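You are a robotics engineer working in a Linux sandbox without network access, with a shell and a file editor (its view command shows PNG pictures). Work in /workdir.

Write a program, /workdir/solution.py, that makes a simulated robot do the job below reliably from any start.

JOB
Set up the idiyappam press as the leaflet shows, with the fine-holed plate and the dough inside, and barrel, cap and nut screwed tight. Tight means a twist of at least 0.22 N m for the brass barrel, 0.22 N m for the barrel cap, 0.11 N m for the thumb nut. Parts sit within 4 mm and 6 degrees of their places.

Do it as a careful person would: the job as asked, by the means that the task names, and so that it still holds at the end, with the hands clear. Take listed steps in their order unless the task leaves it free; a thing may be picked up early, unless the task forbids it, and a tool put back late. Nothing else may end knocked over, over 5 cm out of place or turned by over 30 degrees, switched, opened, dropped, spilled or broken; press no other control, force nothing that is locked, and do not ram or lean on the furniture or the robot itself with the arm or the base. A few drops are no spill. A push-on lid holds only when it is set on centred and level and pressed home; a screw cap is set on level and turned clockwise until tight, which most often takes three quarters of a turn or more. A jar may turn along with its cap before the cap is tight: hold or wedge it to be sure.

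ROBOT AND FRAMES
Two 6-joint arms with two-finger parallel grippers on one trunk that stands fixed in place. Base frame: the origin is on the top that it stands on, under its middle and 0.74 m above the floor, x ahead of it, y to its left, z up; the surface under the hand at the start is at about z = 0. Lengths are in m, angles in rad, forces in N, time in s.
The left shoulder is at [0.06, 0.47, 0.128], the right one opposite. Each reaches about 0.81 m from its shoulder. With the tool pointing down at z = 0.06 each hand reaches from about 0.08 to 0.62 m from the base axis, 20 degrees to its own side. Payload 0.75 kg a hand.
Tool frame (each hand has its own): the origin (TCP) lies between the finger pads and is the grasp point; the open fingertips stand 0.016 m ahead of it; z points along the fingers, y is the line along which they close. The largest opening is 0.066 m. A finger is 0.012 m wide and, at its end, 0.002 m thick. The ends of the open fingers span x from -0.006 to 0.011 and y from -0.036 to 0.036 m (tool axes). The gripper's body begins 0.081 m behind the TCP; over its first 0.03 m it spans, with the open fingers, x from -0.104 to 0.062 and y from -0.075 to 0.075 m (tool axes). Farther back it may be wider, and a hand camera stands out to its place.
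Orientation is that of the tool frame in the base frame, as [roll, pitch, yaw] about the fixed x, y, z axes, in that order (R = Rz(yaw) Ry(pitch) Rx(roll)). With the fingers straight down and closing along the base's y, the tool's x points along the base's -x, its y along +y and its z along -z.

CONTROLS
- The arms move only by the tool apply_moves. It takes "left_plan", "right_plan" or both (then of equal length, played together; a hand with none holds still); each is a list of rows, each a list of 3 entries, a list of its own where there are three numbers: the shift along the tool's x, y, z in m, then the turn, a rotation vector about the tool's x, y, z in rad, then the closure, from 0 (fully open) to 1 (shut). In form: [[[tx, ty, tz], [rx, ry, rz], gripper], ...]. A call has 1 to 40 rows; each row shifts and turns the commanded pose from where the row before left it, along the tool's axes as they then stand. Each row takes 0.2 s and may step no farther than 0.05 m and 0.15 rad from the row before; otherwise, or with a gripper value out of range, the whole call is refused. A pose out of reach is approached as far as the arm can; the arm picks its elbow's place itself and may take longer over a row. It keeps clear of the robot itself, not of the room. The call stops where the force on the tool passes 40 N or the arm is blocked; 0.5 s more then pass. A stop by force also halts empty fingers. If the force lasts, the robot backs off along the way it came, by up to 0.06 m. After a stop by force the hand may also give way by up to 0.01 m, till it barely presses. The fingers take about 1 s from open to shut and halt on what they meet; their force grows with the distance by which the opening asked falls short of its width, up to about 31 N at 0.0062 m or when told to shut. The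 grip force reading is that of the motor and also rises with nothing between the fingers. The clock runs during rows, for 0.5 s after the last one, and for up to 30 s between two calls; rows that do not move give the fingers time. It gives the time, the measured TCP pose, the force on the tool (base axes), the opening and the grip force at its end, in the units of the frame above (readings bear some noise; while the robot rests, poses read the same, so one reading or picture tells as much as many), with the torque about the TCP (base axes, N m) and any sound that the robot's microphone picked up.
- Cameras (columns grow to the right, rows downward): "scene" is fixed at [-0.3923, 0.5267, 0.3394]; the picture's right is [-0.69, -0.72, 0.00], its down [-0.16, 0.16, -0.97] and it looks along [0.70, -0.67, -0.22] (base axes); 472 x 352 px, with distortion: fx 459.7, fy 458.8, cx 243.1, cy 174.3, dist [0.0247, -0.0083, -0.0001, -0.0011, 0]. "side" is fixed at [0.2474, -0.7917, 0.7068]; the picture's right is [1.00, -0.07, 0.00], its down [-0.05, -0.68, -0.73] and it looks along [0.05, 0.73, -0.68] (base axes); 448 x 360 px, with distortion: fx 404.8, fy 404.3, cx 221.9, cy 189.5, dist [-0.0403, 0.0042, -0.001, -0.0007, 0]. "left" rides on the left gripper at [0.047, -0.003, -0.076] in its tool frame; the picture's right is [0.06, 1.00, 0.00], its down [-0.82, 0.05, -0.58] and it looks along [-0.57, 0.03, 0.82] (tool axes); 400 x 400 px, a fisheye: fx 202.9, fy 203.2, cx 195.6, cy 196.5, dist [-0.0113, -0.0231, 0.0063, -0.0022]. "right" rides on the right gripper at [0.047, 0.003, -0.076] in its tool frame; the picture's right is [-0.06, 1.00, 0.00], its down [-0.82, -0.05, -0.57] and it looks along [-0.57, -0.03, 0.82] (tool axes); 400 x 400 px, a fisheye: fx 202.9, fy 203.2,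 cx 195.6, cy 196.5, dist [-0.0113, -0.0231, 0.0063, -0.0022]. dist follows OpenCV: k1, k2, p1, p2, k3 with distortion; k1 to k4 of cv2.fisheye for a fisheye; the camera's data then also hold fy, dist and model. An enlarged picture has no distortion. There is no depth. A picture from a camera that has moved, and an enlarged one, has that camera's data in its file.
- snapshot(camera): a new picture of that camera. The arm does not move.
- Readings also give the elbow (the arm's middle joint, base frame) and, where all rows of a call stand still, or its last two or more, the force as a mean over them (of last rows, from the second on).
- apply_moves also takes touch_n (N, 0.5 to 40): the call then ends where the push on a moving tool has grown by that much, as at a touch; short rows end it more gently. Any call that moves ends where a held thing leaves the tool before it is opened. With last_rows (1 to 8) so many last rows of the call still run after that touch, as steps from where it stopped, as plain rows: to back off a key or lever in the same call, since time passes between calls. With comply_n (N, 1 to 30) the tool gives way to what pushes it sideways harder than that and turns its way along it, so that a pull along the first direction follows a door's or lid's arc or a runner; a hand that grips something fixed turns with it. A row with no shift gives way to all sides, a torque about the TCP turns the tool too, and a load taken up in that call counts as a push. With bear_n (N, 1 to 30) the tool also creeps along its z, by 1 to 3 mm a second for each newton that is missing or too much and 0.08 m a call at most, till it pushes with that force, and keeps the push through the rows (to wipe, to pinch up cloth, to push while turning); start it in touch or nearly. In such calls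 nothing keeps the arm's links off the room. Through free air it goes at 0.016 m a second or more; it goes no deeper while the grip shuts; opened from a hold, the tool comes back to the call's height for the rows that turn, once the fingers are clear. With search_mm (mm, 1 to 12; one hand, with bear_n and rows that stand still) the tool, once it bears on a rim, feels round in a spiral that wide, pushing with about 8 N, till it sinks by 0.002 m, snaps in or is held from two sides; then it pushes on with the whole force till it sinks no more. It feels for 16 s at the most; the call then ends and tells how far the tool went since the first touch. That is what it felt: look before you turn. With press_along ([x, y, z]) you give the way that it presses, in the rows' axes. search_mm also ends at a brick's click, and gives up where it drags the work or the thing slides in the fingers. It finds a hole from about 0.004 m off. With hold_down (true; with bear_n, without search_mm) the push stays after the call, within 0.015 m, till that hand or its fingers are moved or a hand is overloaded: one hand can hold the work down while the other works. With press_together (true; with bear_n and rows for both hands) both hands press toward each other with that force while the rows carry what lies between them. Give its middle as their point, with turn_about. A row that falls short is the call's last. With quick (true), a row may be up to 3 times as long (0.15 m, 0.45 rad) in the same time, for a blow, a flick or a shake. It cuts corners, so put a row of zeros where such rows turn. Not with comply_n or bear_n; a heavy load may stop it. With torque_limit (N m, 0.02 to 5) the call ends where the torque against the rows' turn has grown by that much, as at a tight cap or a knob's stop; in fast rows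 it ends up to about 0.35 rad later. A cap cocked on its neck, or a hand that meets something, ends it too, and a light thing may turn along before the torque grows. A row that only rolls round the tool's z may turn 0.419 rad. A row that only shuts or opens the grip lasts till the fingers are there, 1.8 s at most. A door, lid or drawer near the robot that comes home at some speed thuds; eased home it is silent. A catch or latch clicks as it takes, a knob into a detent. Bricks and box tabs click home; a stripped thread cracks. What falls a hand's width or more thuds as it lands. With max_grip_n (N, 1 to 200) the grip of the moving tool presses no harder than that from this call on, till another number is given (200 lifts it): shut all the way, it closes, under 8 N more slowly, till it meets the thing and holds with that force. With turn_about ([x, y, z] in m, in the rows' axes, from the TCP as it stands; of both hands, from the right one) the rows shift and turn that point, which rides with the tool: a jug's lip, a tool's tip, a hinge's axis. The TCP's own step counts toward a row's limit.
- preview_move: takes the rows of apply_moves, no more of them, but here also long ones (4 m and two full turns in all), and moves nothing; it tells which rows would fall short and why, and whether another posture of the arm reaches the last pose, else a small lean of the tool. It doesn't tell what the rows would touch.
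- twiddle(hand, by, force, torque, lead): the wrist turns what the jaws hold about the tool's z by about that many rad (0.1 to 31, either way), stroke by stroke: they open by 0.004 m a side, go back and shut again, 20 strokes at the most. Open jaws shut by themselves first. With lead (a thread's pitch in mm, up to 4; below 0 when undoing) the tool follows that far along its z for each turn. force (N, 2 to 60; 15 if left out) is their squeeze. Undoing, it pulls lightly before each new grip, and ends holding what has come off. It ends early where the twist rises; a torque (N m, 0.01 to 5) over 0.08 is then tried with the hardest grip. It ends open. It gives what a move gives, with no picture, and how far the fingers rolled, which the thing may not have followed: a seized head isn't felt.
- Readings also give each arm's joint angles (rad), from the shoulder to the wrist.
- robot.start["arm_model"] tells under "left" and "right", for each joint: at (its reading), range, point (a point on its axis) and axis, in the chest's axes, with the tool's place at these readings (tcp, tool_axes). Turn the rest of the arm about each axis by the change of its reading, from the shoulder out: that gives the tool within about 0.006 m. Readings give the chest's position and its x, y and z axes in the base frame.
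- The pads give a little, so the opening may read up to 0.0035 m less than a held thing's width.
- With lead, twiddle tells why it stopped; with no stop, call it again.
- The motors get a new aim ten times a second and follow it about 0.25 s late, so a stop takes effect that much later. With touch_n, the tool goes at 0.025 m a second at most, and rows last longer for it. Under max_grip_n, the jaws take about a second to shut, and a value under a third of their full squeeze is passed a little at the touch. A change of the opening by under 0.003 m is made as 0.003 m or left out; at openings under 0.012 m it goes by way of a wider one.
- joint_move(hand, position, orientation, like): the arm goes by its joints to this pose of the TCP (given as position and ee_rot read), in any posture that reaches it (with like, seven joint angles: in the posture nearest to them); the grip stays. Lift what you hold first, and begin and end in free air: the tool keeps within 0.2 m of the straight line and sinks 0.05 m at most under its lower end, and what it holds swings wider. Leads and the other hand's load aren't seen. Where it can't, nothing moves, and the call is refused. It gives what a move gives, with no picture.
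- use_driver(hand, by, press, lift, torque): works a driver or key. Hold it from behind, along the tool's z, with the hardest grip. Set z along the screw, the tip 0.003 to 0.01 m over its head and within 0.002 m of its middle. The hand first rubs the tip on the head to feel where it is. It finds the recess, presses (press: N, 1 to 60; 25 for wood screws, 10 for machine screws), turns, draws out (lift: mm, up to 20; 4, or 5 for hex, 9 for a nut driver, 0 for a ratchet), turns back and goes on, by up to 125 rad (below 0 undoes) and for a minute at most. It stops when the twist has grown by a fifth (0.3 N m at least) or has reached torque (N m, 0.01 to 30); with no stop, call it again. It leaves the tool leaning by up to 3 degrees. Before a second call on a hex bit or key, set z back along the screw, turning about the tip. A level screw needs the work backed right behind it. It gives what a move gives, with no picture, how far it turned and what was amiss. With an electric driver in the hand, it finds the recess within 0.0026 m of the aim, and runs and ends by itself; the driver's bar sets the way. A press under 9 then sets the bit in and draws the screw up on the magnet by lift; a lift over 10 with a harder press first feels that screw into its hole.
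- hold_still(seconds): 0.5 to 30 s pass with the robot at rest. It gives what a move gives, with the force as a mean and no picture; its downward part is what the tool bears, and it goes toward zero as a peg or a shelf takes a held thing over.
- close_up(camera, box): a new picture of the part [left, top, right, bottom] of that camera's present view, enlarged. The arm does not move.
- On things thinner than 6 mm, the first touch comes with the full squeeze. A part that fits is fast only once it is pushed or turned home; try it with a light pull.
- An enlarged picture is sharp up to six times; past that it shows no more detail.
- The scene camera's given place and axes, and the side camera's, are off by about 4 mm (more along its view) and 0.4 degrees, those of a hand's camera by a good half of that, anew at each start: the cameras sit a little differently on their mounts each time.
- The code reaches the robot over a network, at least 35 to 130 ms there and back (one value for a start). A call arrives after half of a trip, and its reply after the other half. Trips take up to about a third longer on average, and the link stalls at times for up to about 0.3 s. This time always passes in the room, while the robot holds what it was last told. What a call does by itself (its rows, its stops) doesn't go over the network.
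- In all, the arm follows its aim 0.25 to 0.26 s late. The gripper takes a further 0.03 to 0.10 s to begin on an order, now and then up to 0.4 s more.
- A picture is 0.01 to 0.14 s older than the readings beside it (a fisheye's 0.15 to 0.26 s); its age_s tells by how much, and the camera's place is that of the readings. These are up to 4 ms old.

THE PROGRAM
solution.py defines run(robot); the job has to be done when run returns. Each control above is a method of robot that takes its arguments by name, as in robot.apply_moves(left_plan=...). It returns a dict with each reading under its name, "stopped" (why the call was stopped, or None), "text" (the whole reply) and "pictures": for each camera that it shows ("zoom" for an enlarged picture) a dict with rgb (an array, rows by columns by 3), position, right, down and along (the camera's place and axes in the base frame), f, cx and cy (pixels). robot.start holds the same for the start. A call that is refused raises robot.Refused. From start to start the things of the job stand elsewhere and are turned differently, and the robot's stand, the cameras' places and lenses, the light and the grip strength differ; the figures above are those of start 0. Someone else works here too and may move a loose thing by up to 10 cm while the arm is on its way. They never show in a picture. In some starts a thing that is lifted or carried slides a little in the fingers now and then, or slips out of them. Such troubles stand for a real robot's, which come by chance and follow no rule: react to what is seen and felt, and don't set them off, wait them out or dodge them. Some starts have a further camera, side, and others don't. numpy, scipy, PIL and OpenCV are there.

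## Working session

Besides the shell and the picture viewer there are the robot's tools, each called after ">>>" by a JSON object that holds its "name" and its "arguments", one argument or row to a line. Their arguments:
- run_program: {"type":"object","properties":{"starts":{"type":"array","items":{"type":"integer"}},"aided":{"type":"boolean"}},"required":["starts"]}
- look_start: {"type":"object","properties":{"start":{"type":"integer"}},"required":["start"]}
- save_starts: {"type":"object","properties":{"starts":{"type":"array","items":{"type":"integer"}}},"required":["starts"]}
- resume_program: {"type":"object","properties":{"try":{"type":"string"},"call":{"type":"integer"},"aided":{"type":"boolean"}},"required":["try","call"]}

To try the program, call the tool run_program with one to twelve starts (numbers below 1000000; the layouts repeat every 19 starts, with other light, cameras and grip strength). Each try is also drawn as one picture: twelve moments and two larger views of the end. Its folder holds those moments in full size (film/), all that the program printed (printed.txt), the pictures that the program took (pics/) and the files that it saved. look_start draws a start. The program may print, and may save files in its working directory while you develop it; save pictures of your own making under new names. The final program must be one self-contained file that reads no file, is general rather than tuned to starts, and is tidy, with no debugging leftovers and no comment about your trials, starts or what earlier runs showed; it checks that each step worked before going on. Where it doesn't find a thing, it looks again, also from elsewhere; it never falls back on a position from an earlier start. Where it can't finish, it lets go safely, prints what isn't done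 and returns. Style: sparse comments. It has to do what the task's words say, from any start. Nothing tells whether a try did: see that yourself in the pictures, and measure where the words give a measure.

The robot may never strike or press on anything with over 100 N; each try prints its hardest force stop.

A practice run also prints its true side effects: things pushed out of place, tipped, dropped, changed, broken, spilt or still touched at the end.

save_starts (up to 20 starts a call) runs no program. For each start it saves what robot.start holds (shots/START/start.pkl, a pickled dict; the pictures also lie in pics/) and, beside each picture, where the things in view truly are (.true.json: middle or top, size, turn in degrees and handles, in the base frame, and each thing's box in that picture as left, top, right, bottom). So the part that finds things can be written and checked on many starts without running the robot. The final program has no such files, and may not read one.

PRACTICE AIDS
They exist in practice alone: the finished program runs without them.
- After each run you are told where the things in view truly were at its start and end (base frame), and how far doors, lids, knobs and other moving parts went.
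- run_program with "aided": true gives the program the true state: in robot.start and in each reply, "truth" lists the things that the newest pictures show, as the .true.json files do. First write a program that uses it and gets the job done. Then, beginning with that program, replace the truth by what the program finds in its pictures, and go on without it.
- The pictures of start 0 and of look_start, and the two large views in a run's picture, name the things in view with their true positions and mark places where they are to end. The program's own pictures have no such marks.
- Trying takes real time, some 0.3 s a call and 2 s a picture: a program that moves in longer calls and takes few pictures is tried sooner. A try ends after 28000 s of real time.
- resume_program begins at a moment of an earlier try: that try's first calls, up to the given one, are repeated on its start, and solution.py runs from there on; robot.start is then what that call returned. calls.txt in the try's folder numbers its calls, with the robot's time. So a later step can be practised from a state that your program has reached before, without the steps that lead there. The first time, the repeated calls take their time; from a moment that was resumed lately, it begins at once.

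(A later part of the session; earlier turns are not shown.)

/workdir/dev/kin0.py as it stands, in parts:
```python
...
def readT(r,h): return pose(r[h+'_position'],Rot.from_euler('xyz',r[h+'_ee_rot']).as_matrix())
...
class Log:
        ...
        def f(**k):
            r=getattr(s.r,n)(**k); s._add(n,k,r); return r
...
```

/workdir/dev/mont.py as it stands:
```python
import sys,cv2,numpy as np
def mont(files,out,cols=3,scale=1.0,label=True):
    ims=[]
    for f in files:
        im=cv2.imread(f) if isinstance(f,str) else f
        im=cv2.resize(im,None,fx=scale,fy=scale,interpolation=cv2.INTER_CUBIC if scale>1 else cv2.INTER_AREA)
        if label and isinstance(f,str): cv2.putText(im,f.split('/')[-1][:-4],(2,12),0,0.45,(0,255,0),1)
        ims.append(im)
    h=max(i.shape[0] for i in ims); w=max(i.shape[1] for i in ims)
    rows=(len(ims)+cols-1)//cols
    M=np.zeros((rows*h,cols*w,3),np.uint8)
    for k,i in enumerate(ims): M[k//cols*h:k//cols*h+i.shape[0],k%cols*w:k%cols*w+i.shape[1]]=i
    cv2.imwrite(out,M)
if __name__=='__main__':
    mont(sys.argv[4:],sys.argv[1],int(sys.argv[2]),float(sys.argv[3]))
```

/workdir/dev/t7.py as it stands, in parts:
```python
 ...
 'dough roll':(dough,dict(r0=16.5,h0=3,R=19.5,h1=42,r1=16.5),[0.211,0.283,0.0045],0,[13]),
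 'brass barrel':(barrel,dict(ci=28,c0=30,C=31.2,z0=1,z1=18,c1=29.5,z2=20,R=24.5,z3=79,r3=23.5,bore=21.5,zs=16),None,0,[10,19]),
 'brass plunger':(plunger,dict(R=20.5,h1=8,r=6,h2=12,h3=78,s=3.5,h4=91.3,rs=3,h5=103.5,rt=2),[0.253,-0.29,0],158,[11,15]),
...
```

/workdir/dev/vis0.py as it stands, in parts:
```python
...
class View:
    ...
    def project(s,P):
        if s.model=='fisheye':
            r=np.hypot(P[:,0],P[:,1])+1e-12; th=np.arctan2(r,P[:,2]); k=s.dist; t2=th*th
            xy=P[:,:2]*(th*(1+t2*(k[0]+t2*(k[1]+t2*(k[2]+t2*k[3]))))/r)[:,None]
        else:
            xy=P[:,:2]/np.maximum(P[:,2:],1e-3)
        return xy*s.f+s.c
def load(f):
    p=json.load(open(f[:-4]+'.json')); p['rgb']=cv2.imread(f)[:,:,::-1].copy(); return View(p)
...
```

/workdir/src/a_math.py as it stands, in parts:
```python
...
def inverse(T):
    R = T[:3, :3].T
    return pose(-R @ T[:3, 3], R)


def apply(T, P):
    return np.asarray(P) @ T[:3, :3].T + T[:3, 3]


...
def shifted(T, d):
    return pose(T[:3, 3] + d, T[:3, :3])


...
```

View /tmp/f_stand.png

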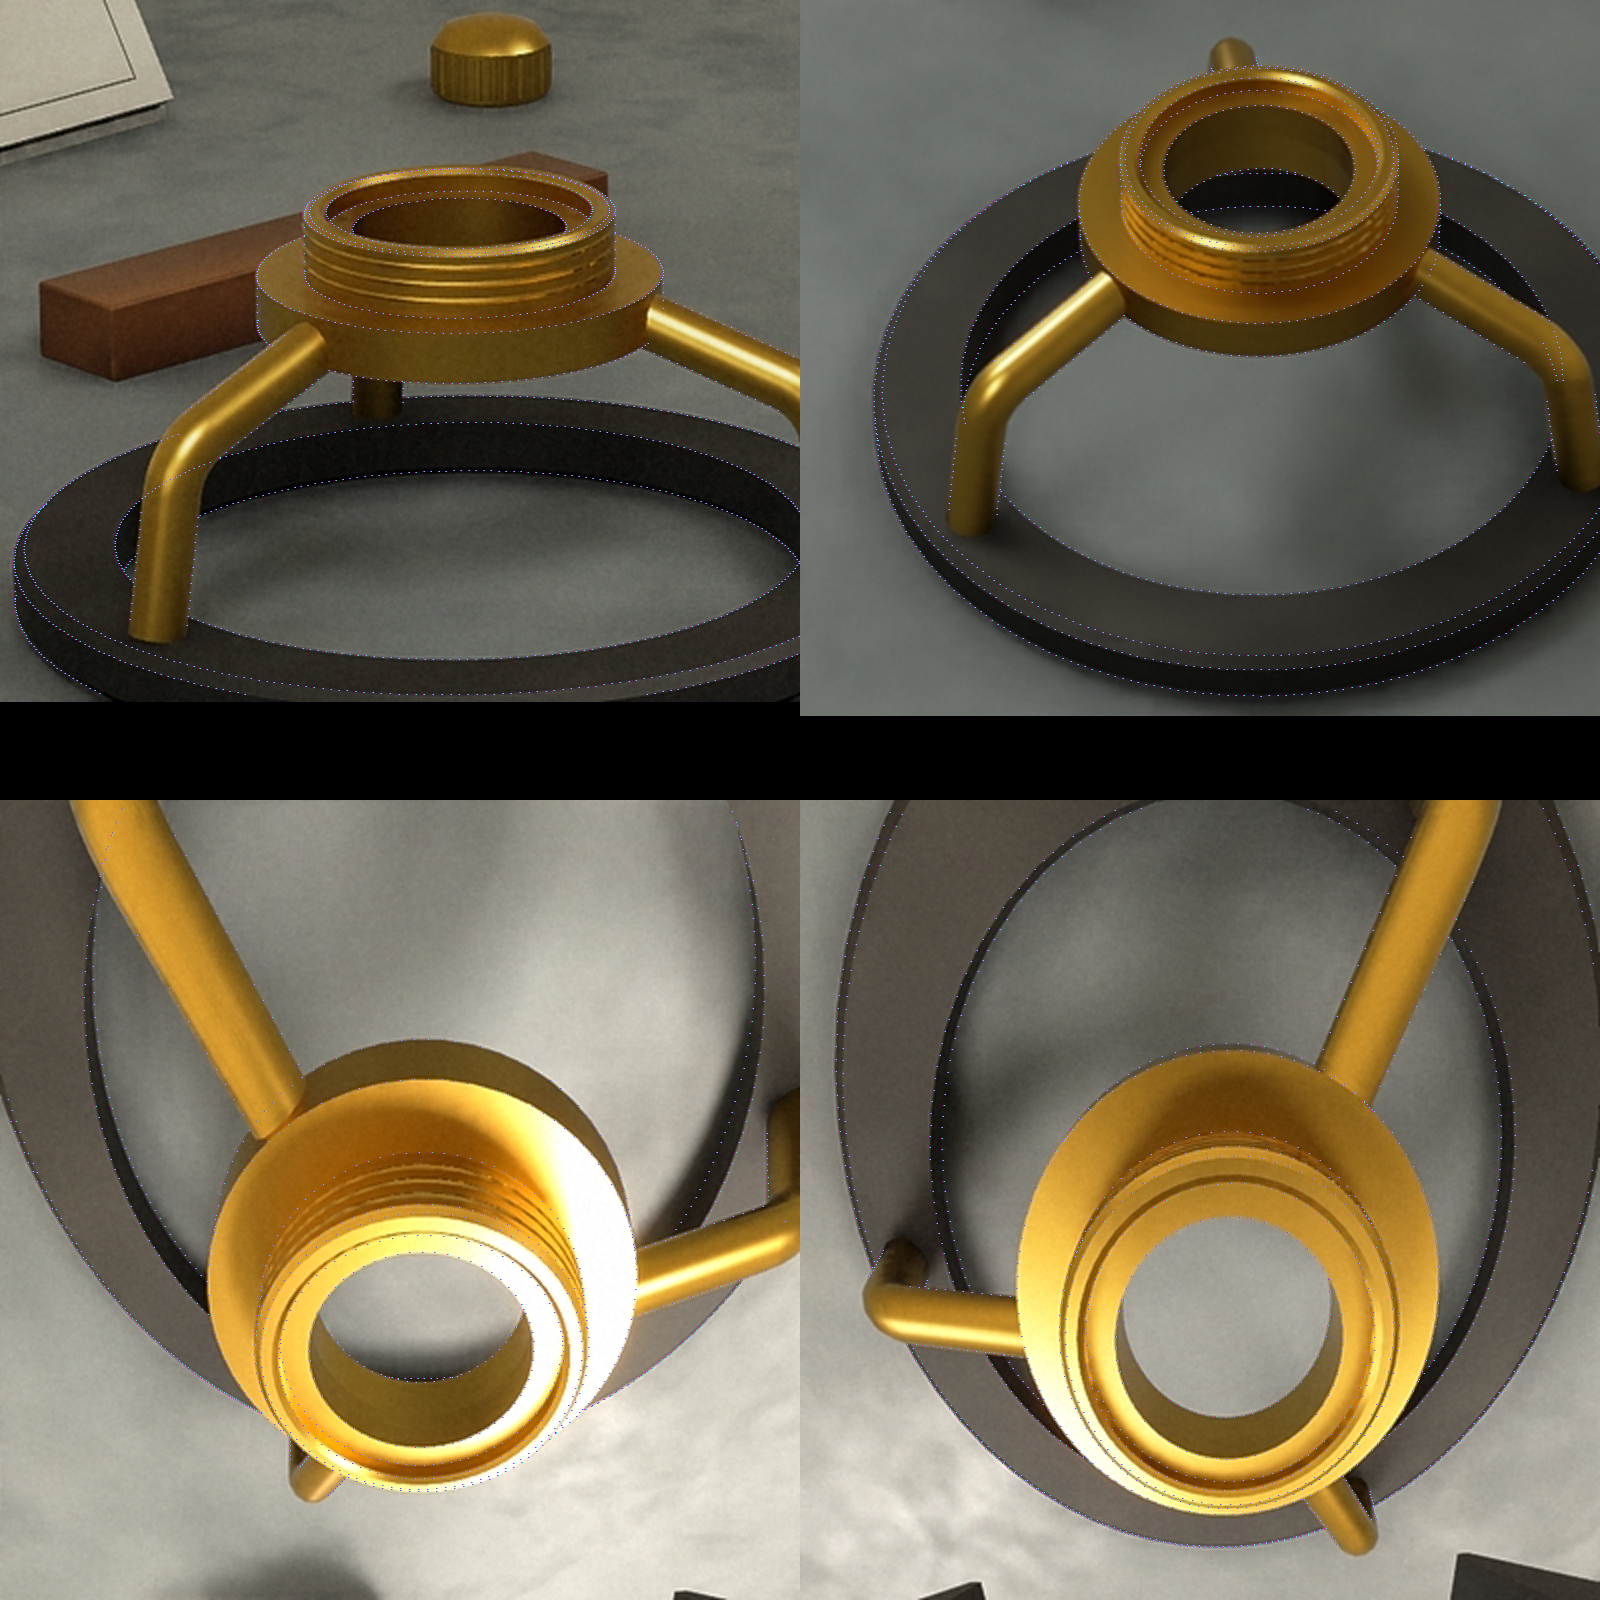

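View /tmp/f_barrel.png

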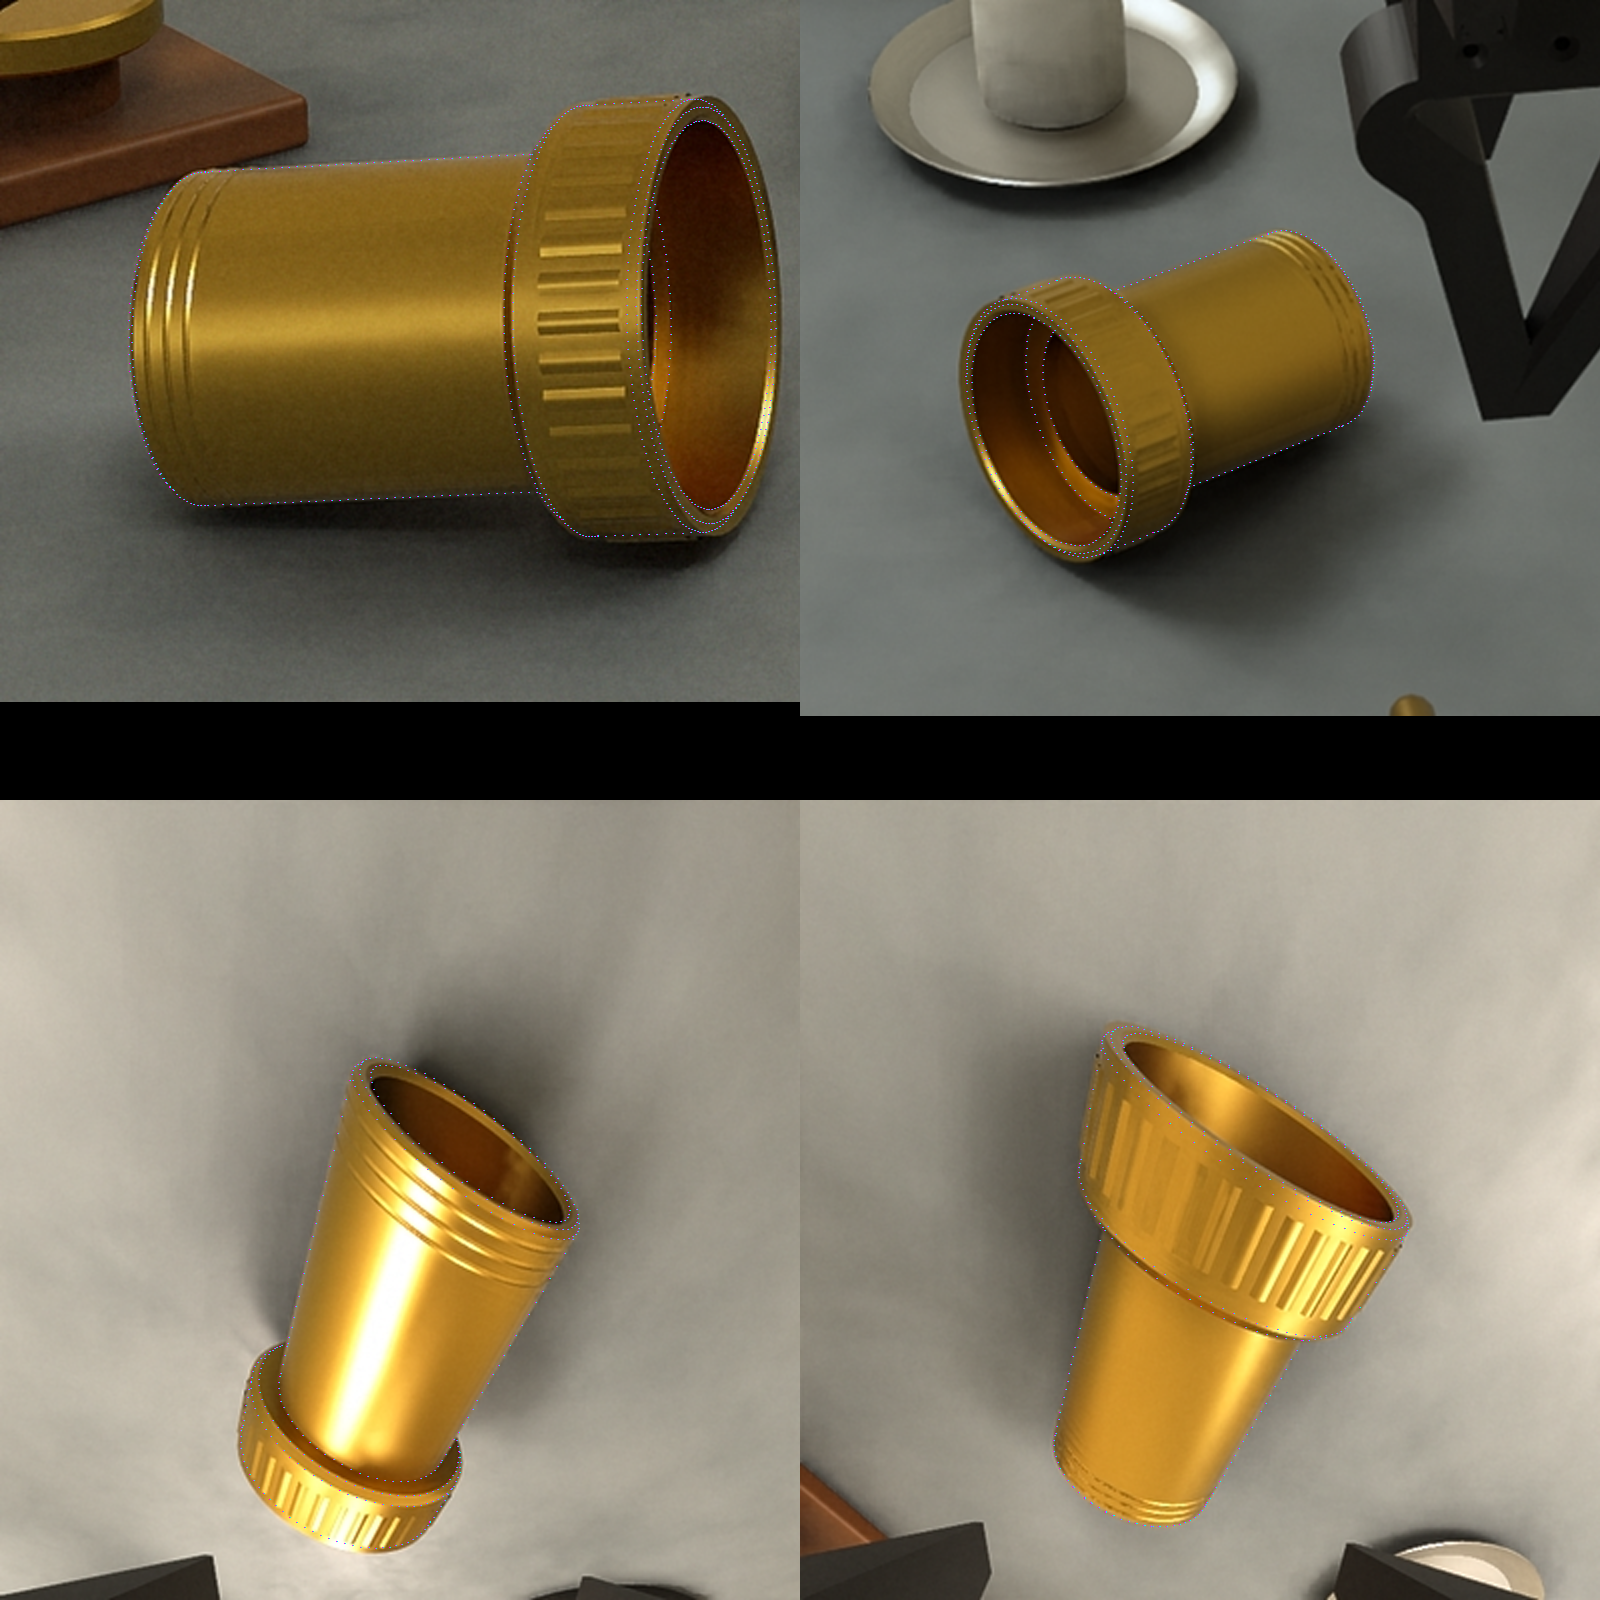

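```bash
cd /workdir; sed -i 's/c1=29.5,z2=20,/c1=29.5,z2=19.6,/; s/zs=16)/zs=15.7)/; s/z1=18,/z1=18.03,/' dev/t7.py; python3 dev/t7.py 'brass barrel'; cat > dev/t8.py <<'E'
exec(open('/workdir/dev/vis0.py').read())
import kin0
from scipy.optimize import least_squares
run='007_start0'; L=pickle.load(open(f'/workdir/runs/{run}/log.pkl','rb')); V={}
for n,k,r in L:
    if n=='apply_moves': last=r
    if n=='close_up' and 'name' not in k:
        h=k['camera']; f=r['pictures']['zoom']['file']; v=load(f'/workdir/runs/{run}/pics/'+f); v.M=inverse(kin0.readT(last,h))@v.T; v.width=last[h+'_gripper_width']; v.hand=h; V[int(f[:3])]=v
pts={'A':{8:(184,15),9:(190,61),14:(180,5),15:(191,40),19:(182,2),20:(192,23),24:(193,3),25:(189,13)},
'B':{8:(203,128),9:(161,168),14:(193,126),15:(168,157),19:(186,126),20:(175,145),24:(191,130),25:(178,137)},
'C':{8:(98,193),9:(262,241),14:(106,196),15:(251,233),19:(124,199),20:(237,224),24:(149,204),25:(221,217)},
"A'":{8:(166,13),14:(161,3),24:(171,2),15:(210,40),20:(211,23),25:(210,13)}}
wide={'D inner end':{6:((128,279),(262,283)),12:((141,279),(252,283)),17:((160,279),(236,283))},
 'knee':{6:((113,196),(284,203)),12:((131,196),(263,203)),17:((155,196),(241,202))},
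 'bulge top':{6:((78,195),(312,206)),12:((108,195),(284,205))},
 'bulge out':{6:((40,232),(345,238)),12:((81,232),(310,238)),17:((121,232),(275,238))},
 'bulge far out':{12:((3,225),(374,238)),17:((45,225),(341,235)),22:((77,225),(314,232))},
 'base in':{6:((87,323),(297,323)),12:((120,323),(270,323)),17:((144,323),(249,323))}}
if __name__=='__main__':
  print([(k,v.width,np.round(v.M[:3,3]*1e3,1)) for k,v in V.items()][::4])
  def tri(obs,dm):
    def res(x): return np.concatenate([(V[k].project(apply(inverse(shifted(V[k].M,dm)),[[x[0],s*(V[k].width/2+x[1]),x[2]]]))[0]-uv) for k,s,uv in obs])
    s=least_squares(res,[0,0,0.0]); return s.x*1e3,np.sqrt(2*s.cost/len(obs))
  for dm in ([-2.6,1.0,3.4],[-2.6,1.3,2.1],[-2.6,1.6,2.1]):
    print(dm)
    for n,p in pts.items(): print(n,*tri([(k,-1 if k in(8,14,19,24) else 1,uv) for k,uv in p.items()],np.array(dm)*1e-3))
  for n,p in wide.items(): print(n,*tri([(k,s,u) for k,uv in p.items() for s,u in zip((-1,1),uv)],np.array(dm)*1e-3))
E
python3 dev/t8.py
```

```text
(np.float64(0.6680117041003646), 0)
0.65 0.68 0.64 0.69 0.65 0.69 6 views ci=28.19(0.04), c0=31.21(0.05), C=31.34(0.04), z0=-0.07(0.02), z1=18.92(0.03), c1=31.31(0.05), z2=18.93(0.03), R=24.35(0.03), z3=78.96(0.03), r3=22.30(0.07), bore=21.78(0.07), zs=15.73(0.04)
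[(6, 0.0659, array([ 47.8,  -2.7, -75.1])), (12, 0.046, array([ 47.6,  -3. , -75.3])), (17, 0.026, array([ 47.7,  -2.9, -75.3])), (22, 0.0101, array([ 47.7,  -2.9, -75.3])), (28, 0.0655, array([ 47.9,  -2.6, -75.3])), (36, 0.0659, array([ 47.4,   1.8, -75.7])), (41, 0.046, array([ 47.3,   1.9, -75.8])), (46, 0.026, array([ 47.3,   1.9, -75.7])), (52, 0.0101, array([ 47.5,   1.8, -75.7])), (57, 0.0659, array([ 47.5,   1.7, -75.6]))]
[-2.6, 1.0, 3.4]
A [ 9.0345 -0.0595 16.9995] 3.617794228535156
B [-0.8776 -0.1159 16.9107] 2.4384375527377418
C [ 2.8103  1.7315 -0.6735] 3.154551351850447
A' [ 9.1238  1.3515 16.9489] 3.8631173580979334
[-2.6, 1.3, 2.1]
A [ 9.1961 -0.1467 15.2953] 1.4730020966800574
B [-0.6797 -0.1988 15.2257] 2.0842634938127356
C [ 2.9909  1.639  -2.279 ] 2.3590098762068763
A' [ 8.9846  1.4211 15.9863] 1.016790372026294
[-2.6, 1.6, 2.1]
A [ 9.2992 -0.2056 15.0352] 4.832849669252611
B [-0.5563 -0.2535 14.9846] 5.599690158973524
C [ 3.103   1.5777 -2.4691] 6.50970624632033
A' [ 8.7798  1.5229 16.4857] 4.365721936419617
D inner end [-34.5282  12.403  -53.3894] 3.797978808197472
knee [ 19.928    7.6779 -36.9174] 1.828523898561987
bulge top [ 26.0323   8.2272 -46.2811] 1.1010319004583953
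bulge out [ 23.1312   7.5027 -58.1989] 2.0802601119202073
bulge far out [ 24.0608  26.5515 -57.4206] 2.2185962933108687
base in [-12.7233   5.9237 -71.0263] 3.7010872502910073
```

```bash
cd /workdir && ls -la . src dev runs && cat src/a_math.py && cat src/b_shapes.py
```

```text
.:
total 36
drwxr-xr-x  8 agent agent 4096 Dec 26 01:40 .
drwxr-xr-x 22 root  root  4096 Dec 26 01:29 ..
drwxr-xr-x  3 agent agent 4096 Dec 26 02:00 dev
drwxr-xr-x  2 agent agent 4096 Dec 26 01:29 pics
drwxr-xr-x  9 agent agent 4096 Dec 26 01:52 runs
drwxr-xr-x 21 agent agent 4096 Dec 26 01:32 shots
-rw-r--r--  1 agent agent 2644 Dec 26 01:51 solution.py
drwxr-xr-x  2 agent agent 4096 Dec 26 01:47 src
drwxr-xr-x  3 agent agent 4096 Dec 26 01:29 start0

dev:
total 584
drwxr-xr-x 3 agent agent   4096 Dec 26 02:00 .
drwxr-xr-x 8 agent agent   4096 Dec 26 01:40 ..
drwxr-xr-x 2 agent agent   4096 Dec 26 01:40 __pycache__
-rw-r--r-- 1 agent agent 527832 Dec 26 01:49 cal005.pkl
-rw-r--r-- 1 agent agent   4066 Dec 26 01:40 kin0.py
-rw-r--r-- 1 agent agent    597 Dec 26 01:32 layouts.py
-rw-r--r-- 1 agent agent    755 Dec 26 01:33 mont.py
-rw-r--r-- 1 agent agent    484 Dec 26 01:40 t1.py
-rw-r--r-- 1 agent agent    689 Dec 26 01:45 t2.py
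-rw-r--r-- 1 agent agent    765 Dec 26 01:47 t3.py
-rw-r--r-- 1 agent agent   1169 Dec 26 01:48 t4.py
-rw-r--r-- 1 agent agent   1181 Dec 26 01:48 t5.py
-rw-r--r-- 1 agent agent   2182 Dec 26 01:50 t6.py
-rw-r--r-- 1 agent agent   4483 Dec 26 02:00 t7.py
-rw-r--r-- 1 agent agent   2031 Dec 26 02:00 t8.py
-rw-r--r-- 1 agent agent   5037 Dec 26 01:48 vis0.py

runs:
total 36
drwxr-xr-x 9 agent agent 4096 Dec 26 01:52 .
drwxr-xr-x 8 agent agent 4096 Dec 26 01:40 ..
drwxr-xr-x 4 agent agent 4096 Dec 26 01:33 002_start0
drwxr-xr-x 4 agent agent 4096 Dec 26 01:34 003_start0
drwxr-xr-x 4 agent agent 4096 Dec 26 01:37 004_start0
drwxr-xr-x 4 agent agent 4096 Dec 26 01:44 005_start0
drwxr-xr-x 4 agent agent 4096 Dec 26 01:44 005_start8
drwxr-xr-x 4 agent agent 4096 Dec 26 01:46 006_start0
drwxr-xr-x 4 agent agent 4096 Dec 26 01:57 007_start0

src:
total 20
drwxr-xr-x 2 agent agent 4096 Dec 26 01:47 .
drwxr-xr-x 8 agent agent 4096 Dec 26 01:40 ..
-rw-r--r-- 1 agent agent 1997 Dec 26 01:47 a_math.py
-rw-r--r-- 1 agent agent 5529 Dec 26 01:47 b_shapes.py
"""Sets up the idiyappam press: plate, barrel, dough, plunger, cap, handle and nut, in the leaflet's order."""
import itertools

import cv2
import numpy as np
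from scipy import ndimage
from scipy.spatial.transform import Rotation

MM = 0.001
UP = np.array([0.0, 0.0, 1.0])
norm = np.linalg.norm


class Trouble(Exception):
    """A step did not work out."""


def rot_x(a):
    c, s = np.cos(a), np.sin(a)
    return np.array([[1, 0, 0], [0, c, -s], [0, s, c]])


def rot_y(a):
    c, s = np.cos(a), np.sin(a)
    return np.array([[c, 0, s], [0, 1, 0], [-s, 0, c]])


def rot_z(a):
    c, s = np.cos(a), np.sin(a)
    return np.array([[c, -s, 0], [s, c, 0], [0, 0, 1]])


def rot_exp(w):
    return cv2.Rodrigues(np.asarray(w, float))[0]


def rot_log(R):
    return Rotation.from_matrix(R).as_rotvec()


def pose(p=(0, 0, 0), R=None):
    T = np.eye(4)
    T[:3, 3] = p
    if R is not None:
        T[:3, :3] = R
    return T


def inverse(T):
    R = T[:3, :3].T
    return pose(-R @ T[:3, 3], R)


def apply(T, P):
    return np.asarray(P) @ T[:3, :3].T + T[:3, 3]


def nudge(T, x):
    """Shifts T by x[:3] and turns it about its own origin by x[3:], both in the outer frame's axes."""
    return pose(T[:3, 3] + x[:3], rot_exp(x[3:]) @ T[:3, :3])


def gap(A, B):
    """The nudge that takes B to A."""
    return np.r_[A[:3, 3] - B[:3, 3], rot_log(A[:3, :3] @ B[:3, :3].T)]


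def shifted(T, d):
    return pose(T[:3, 3] + d, T[:3, :3])


def unit(v):
    return v / (norm(v, axis=-1, keepdims=True) + 1e-12)


def wrap(a, period=2 * np.pi):
    return (a + period / 2) % period - period / 2


def swing(a, b):
    """The least rotation that takes direction a to direction b."""
    w = np.cross(a, b)
    if norm(w) < 1e-9:
        return np.eye(3) if a @ b > 0 else rot_exp(np.pi * unit(np.cross(a, [0.3, 0.5, 0.8])))
    return rot_exp(unit(w) * np.arctan2(norm(w), a @ b))


def heading(v):
    return np.arctan2(v[1], v[0])


def lean(T):
    return np.arccos(np.clip(T[2, 2], -1, 1))


# ---------------------------------------------------------------- shapes

class Lathe:
    """A body of revolution: a closed, anticlockwise outline of (r, z) in mm; a third entry is the edge's weight."""

    def __init__(self, outline):
        self.P = np.array([p[:2] for p in outline], float) * MM
        self.weight = np.array([p[2] if len(p) > 2 else 1.0 for p in outline]) * (self.P[:, 0] > 0)
        self.D = np.roll(self.P, -1, 0) - self.P
        self.N = unit(self.D[:, ::-1] * [1, -1])

    def edges(self, eye, step):
        out = []
        corner = unit(self.N + np.roll(self.N, 1, 0))
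        for (r, z), (nr, nz), w in zip(self.P, corner, self.weight):
            if w > 0:
                a = np.linspace(0, 2 * np.pi, max(12, int(2 * np.pi * r / step)), endpoint=False)
                e = np.c_[np.cos(a), np.sin(a), 0 * a]
                out.append((r * e + z * UP, np.cross(UP, e), nr * e + nz * UP, np.full(len(a), w)))
        for (r, z), (dr, dz), (nr, nz) in zip(self.P, self.D, self.N):
            k = (r * nr - nz * (eye[2] - z)) / (nr * np.hypot(eye[0], eye[1]) + 1e-12)
            if nr > 0.2 and abs(k) < 1 and abs(dz) > 2 * MM:
                for a in heading(eye) + np.arccos(k) * np.array([-1, 1]):
                    e = np.array([np.cos(a), np.sin(a), 0])
                    out.append(segment(r * e + z * UP, (r + dr) * e + (z + dz) * UP, nr * e + nz * UP, step))
        return out

    def hit(self, O, V):
        """How far along each ray O + t V it first meets the surface."""
        first = np.full(len(O), np.inf)
        a0, b0, c0 = (V[:, :2] ** 2).sum(1), (O[:, :2] * V[:, :2]).sum(1), (O[:, :2] ** 2).sum(1)
        for (r, z), (dr, dz) in zip(self.P, self.D):
            if abs(dz) < 1e-7:
                t = (z - O[:, 2]) / V[:, 2]
                rr = c0 + t * (2 * b0 + t * a0)
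                ok = (t > 0) & (rr >= min(r, r + dr) ** 2) & (rr <= max(r, r + dr) ** 2)
                first = np.where(ok, np.minimum(first, t), first)
            elif r > 0 or dr > 0:
                u, v = r + dr / dz * (O[:, 2] - z), dr / dz * V[:, 2]
                a, b, c = a0 - v * v + 1e-15, b0 - u * v, c0 - u * u
                disc = b * b - a * c
                for t in (-b + np.sqrt(np.maximum(disc, 0)) * np.array([[-1], [1]])) / a:
                    s = (O[:, 2] + t * V[:, 2] - z) / dz
                    first = np.where((disc > 0) & (t > 0) & (s >= 0) & (s <= 1), np.minimum(first, t), first)
        return first


class Block:
    """A box between two corners in mm, with an optional square hole along z."""

    def __init__(self, low, high, hole=0.0):
        self.low, self.high, self.hole = np.array(low) * MM, np.array(high) * MM, hole * MM

    def edges(self, eye, step):
        out = []
        boxes = [(self.low, self.high, 1, step)]
        if self.hole:
            h = self.hole / 2
            boxes.append((np.array([-h, -h, self.low[2]]), np.array([h, h, self.high[2]]), -1, step / 2))
        for low, high, side, ds in boxes:
            for axis in range(3):
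                for signs in itertools.product((-1, 1), repeat=2):
                    n = np.insert(np.array(signs, float), axis, 0)
                    a = np.where(n > 0, high, low)
                    b = np.where(n < 0, low, high)
                    out.append(segment(a, b, unit(n * [side, side, 1]), ds))
        return out

    def hit(self, O, V):
        V = np.where(np.abs(V) < 1e-9, 1e-9, V)
        a, b = (self.low - O) / V, (self.high - O) / V
        enter, leave = np.maximum(np.minimum(a, b).max(1), 0), np.maximum(a, b).min(1)
        ok = leave > enter
        if self.hole:
            ends = [np.abs((O + t[:, None] * V)[:, :2]).max(1) < self.hole / 2 for t in (enter, leave)]
            ok &= ~(ends[0] & ends[1])
        return np.where(ok, enter, np.inf)


def segment(a, b, normal, step):
    n = max(2, int(norm(b - a) / step))
    t = (np.arange(n)[:, None] + 0.5) / n
    return a + t * (b - a), np.tile(unit(b - a), (n, 1)), np.tile(normal, (n, 1)), np.ones(n)


def rod(a, b, radius):
    a, b = np.array(a, float), np.array(b, float)
    length = norm(b - a)
    return Lathe([(0, 0), (radius, 0, 0), (radius, length, 0), (0, length)]), pose(a * MM, swing(UP, unit(b - a)))


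class Shape:
    """Solids, each alone or paired with its pose in the shape's frame."""

    def __init__(self, *solids):
        self.solids = [s if isinstance(s, tuple) else (s, np.eye(4)) for s in solids]
        points = self.edges(np.array([1.0, 0.3, 0.4]), 4 * MM)[0]
        self.low, self.high = points.min(0), points.max(0)
        self.middle = (self.low + self.high) / 2
        self.radius = norm(points - self.middle, axis=1).max() + 3 * MM
        self.points = points

    def edges(self, eye, step):
        """Points, tangents, outward normals and weights of the creases and outlines."""
        parts = []
        for solid, T in self.solids:
            R = T[:3, :3].T
            parts += [(apply(T, p), t @ R, n @ R, w) for p, t, n, w in solid.edges(apply(inverse(T), eye), step)]
        return [np.concatenate(column) for column in zip(*parts)]

    def hit(self, O, V):
        O = np.broadcast_to(O, V.shape)
        first = np.full(len(V), np.inf)
        near = norm(np.cross(self.middle - O, unit(V)), axis=1) < self.radius
        if near.any():
            first[near] = np.min([solid.hit(apply(inverse(T), O[near]), V[near] @ T[:3, :3])
                                  for solid, T in self.solids], axis=0)
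        return first
```

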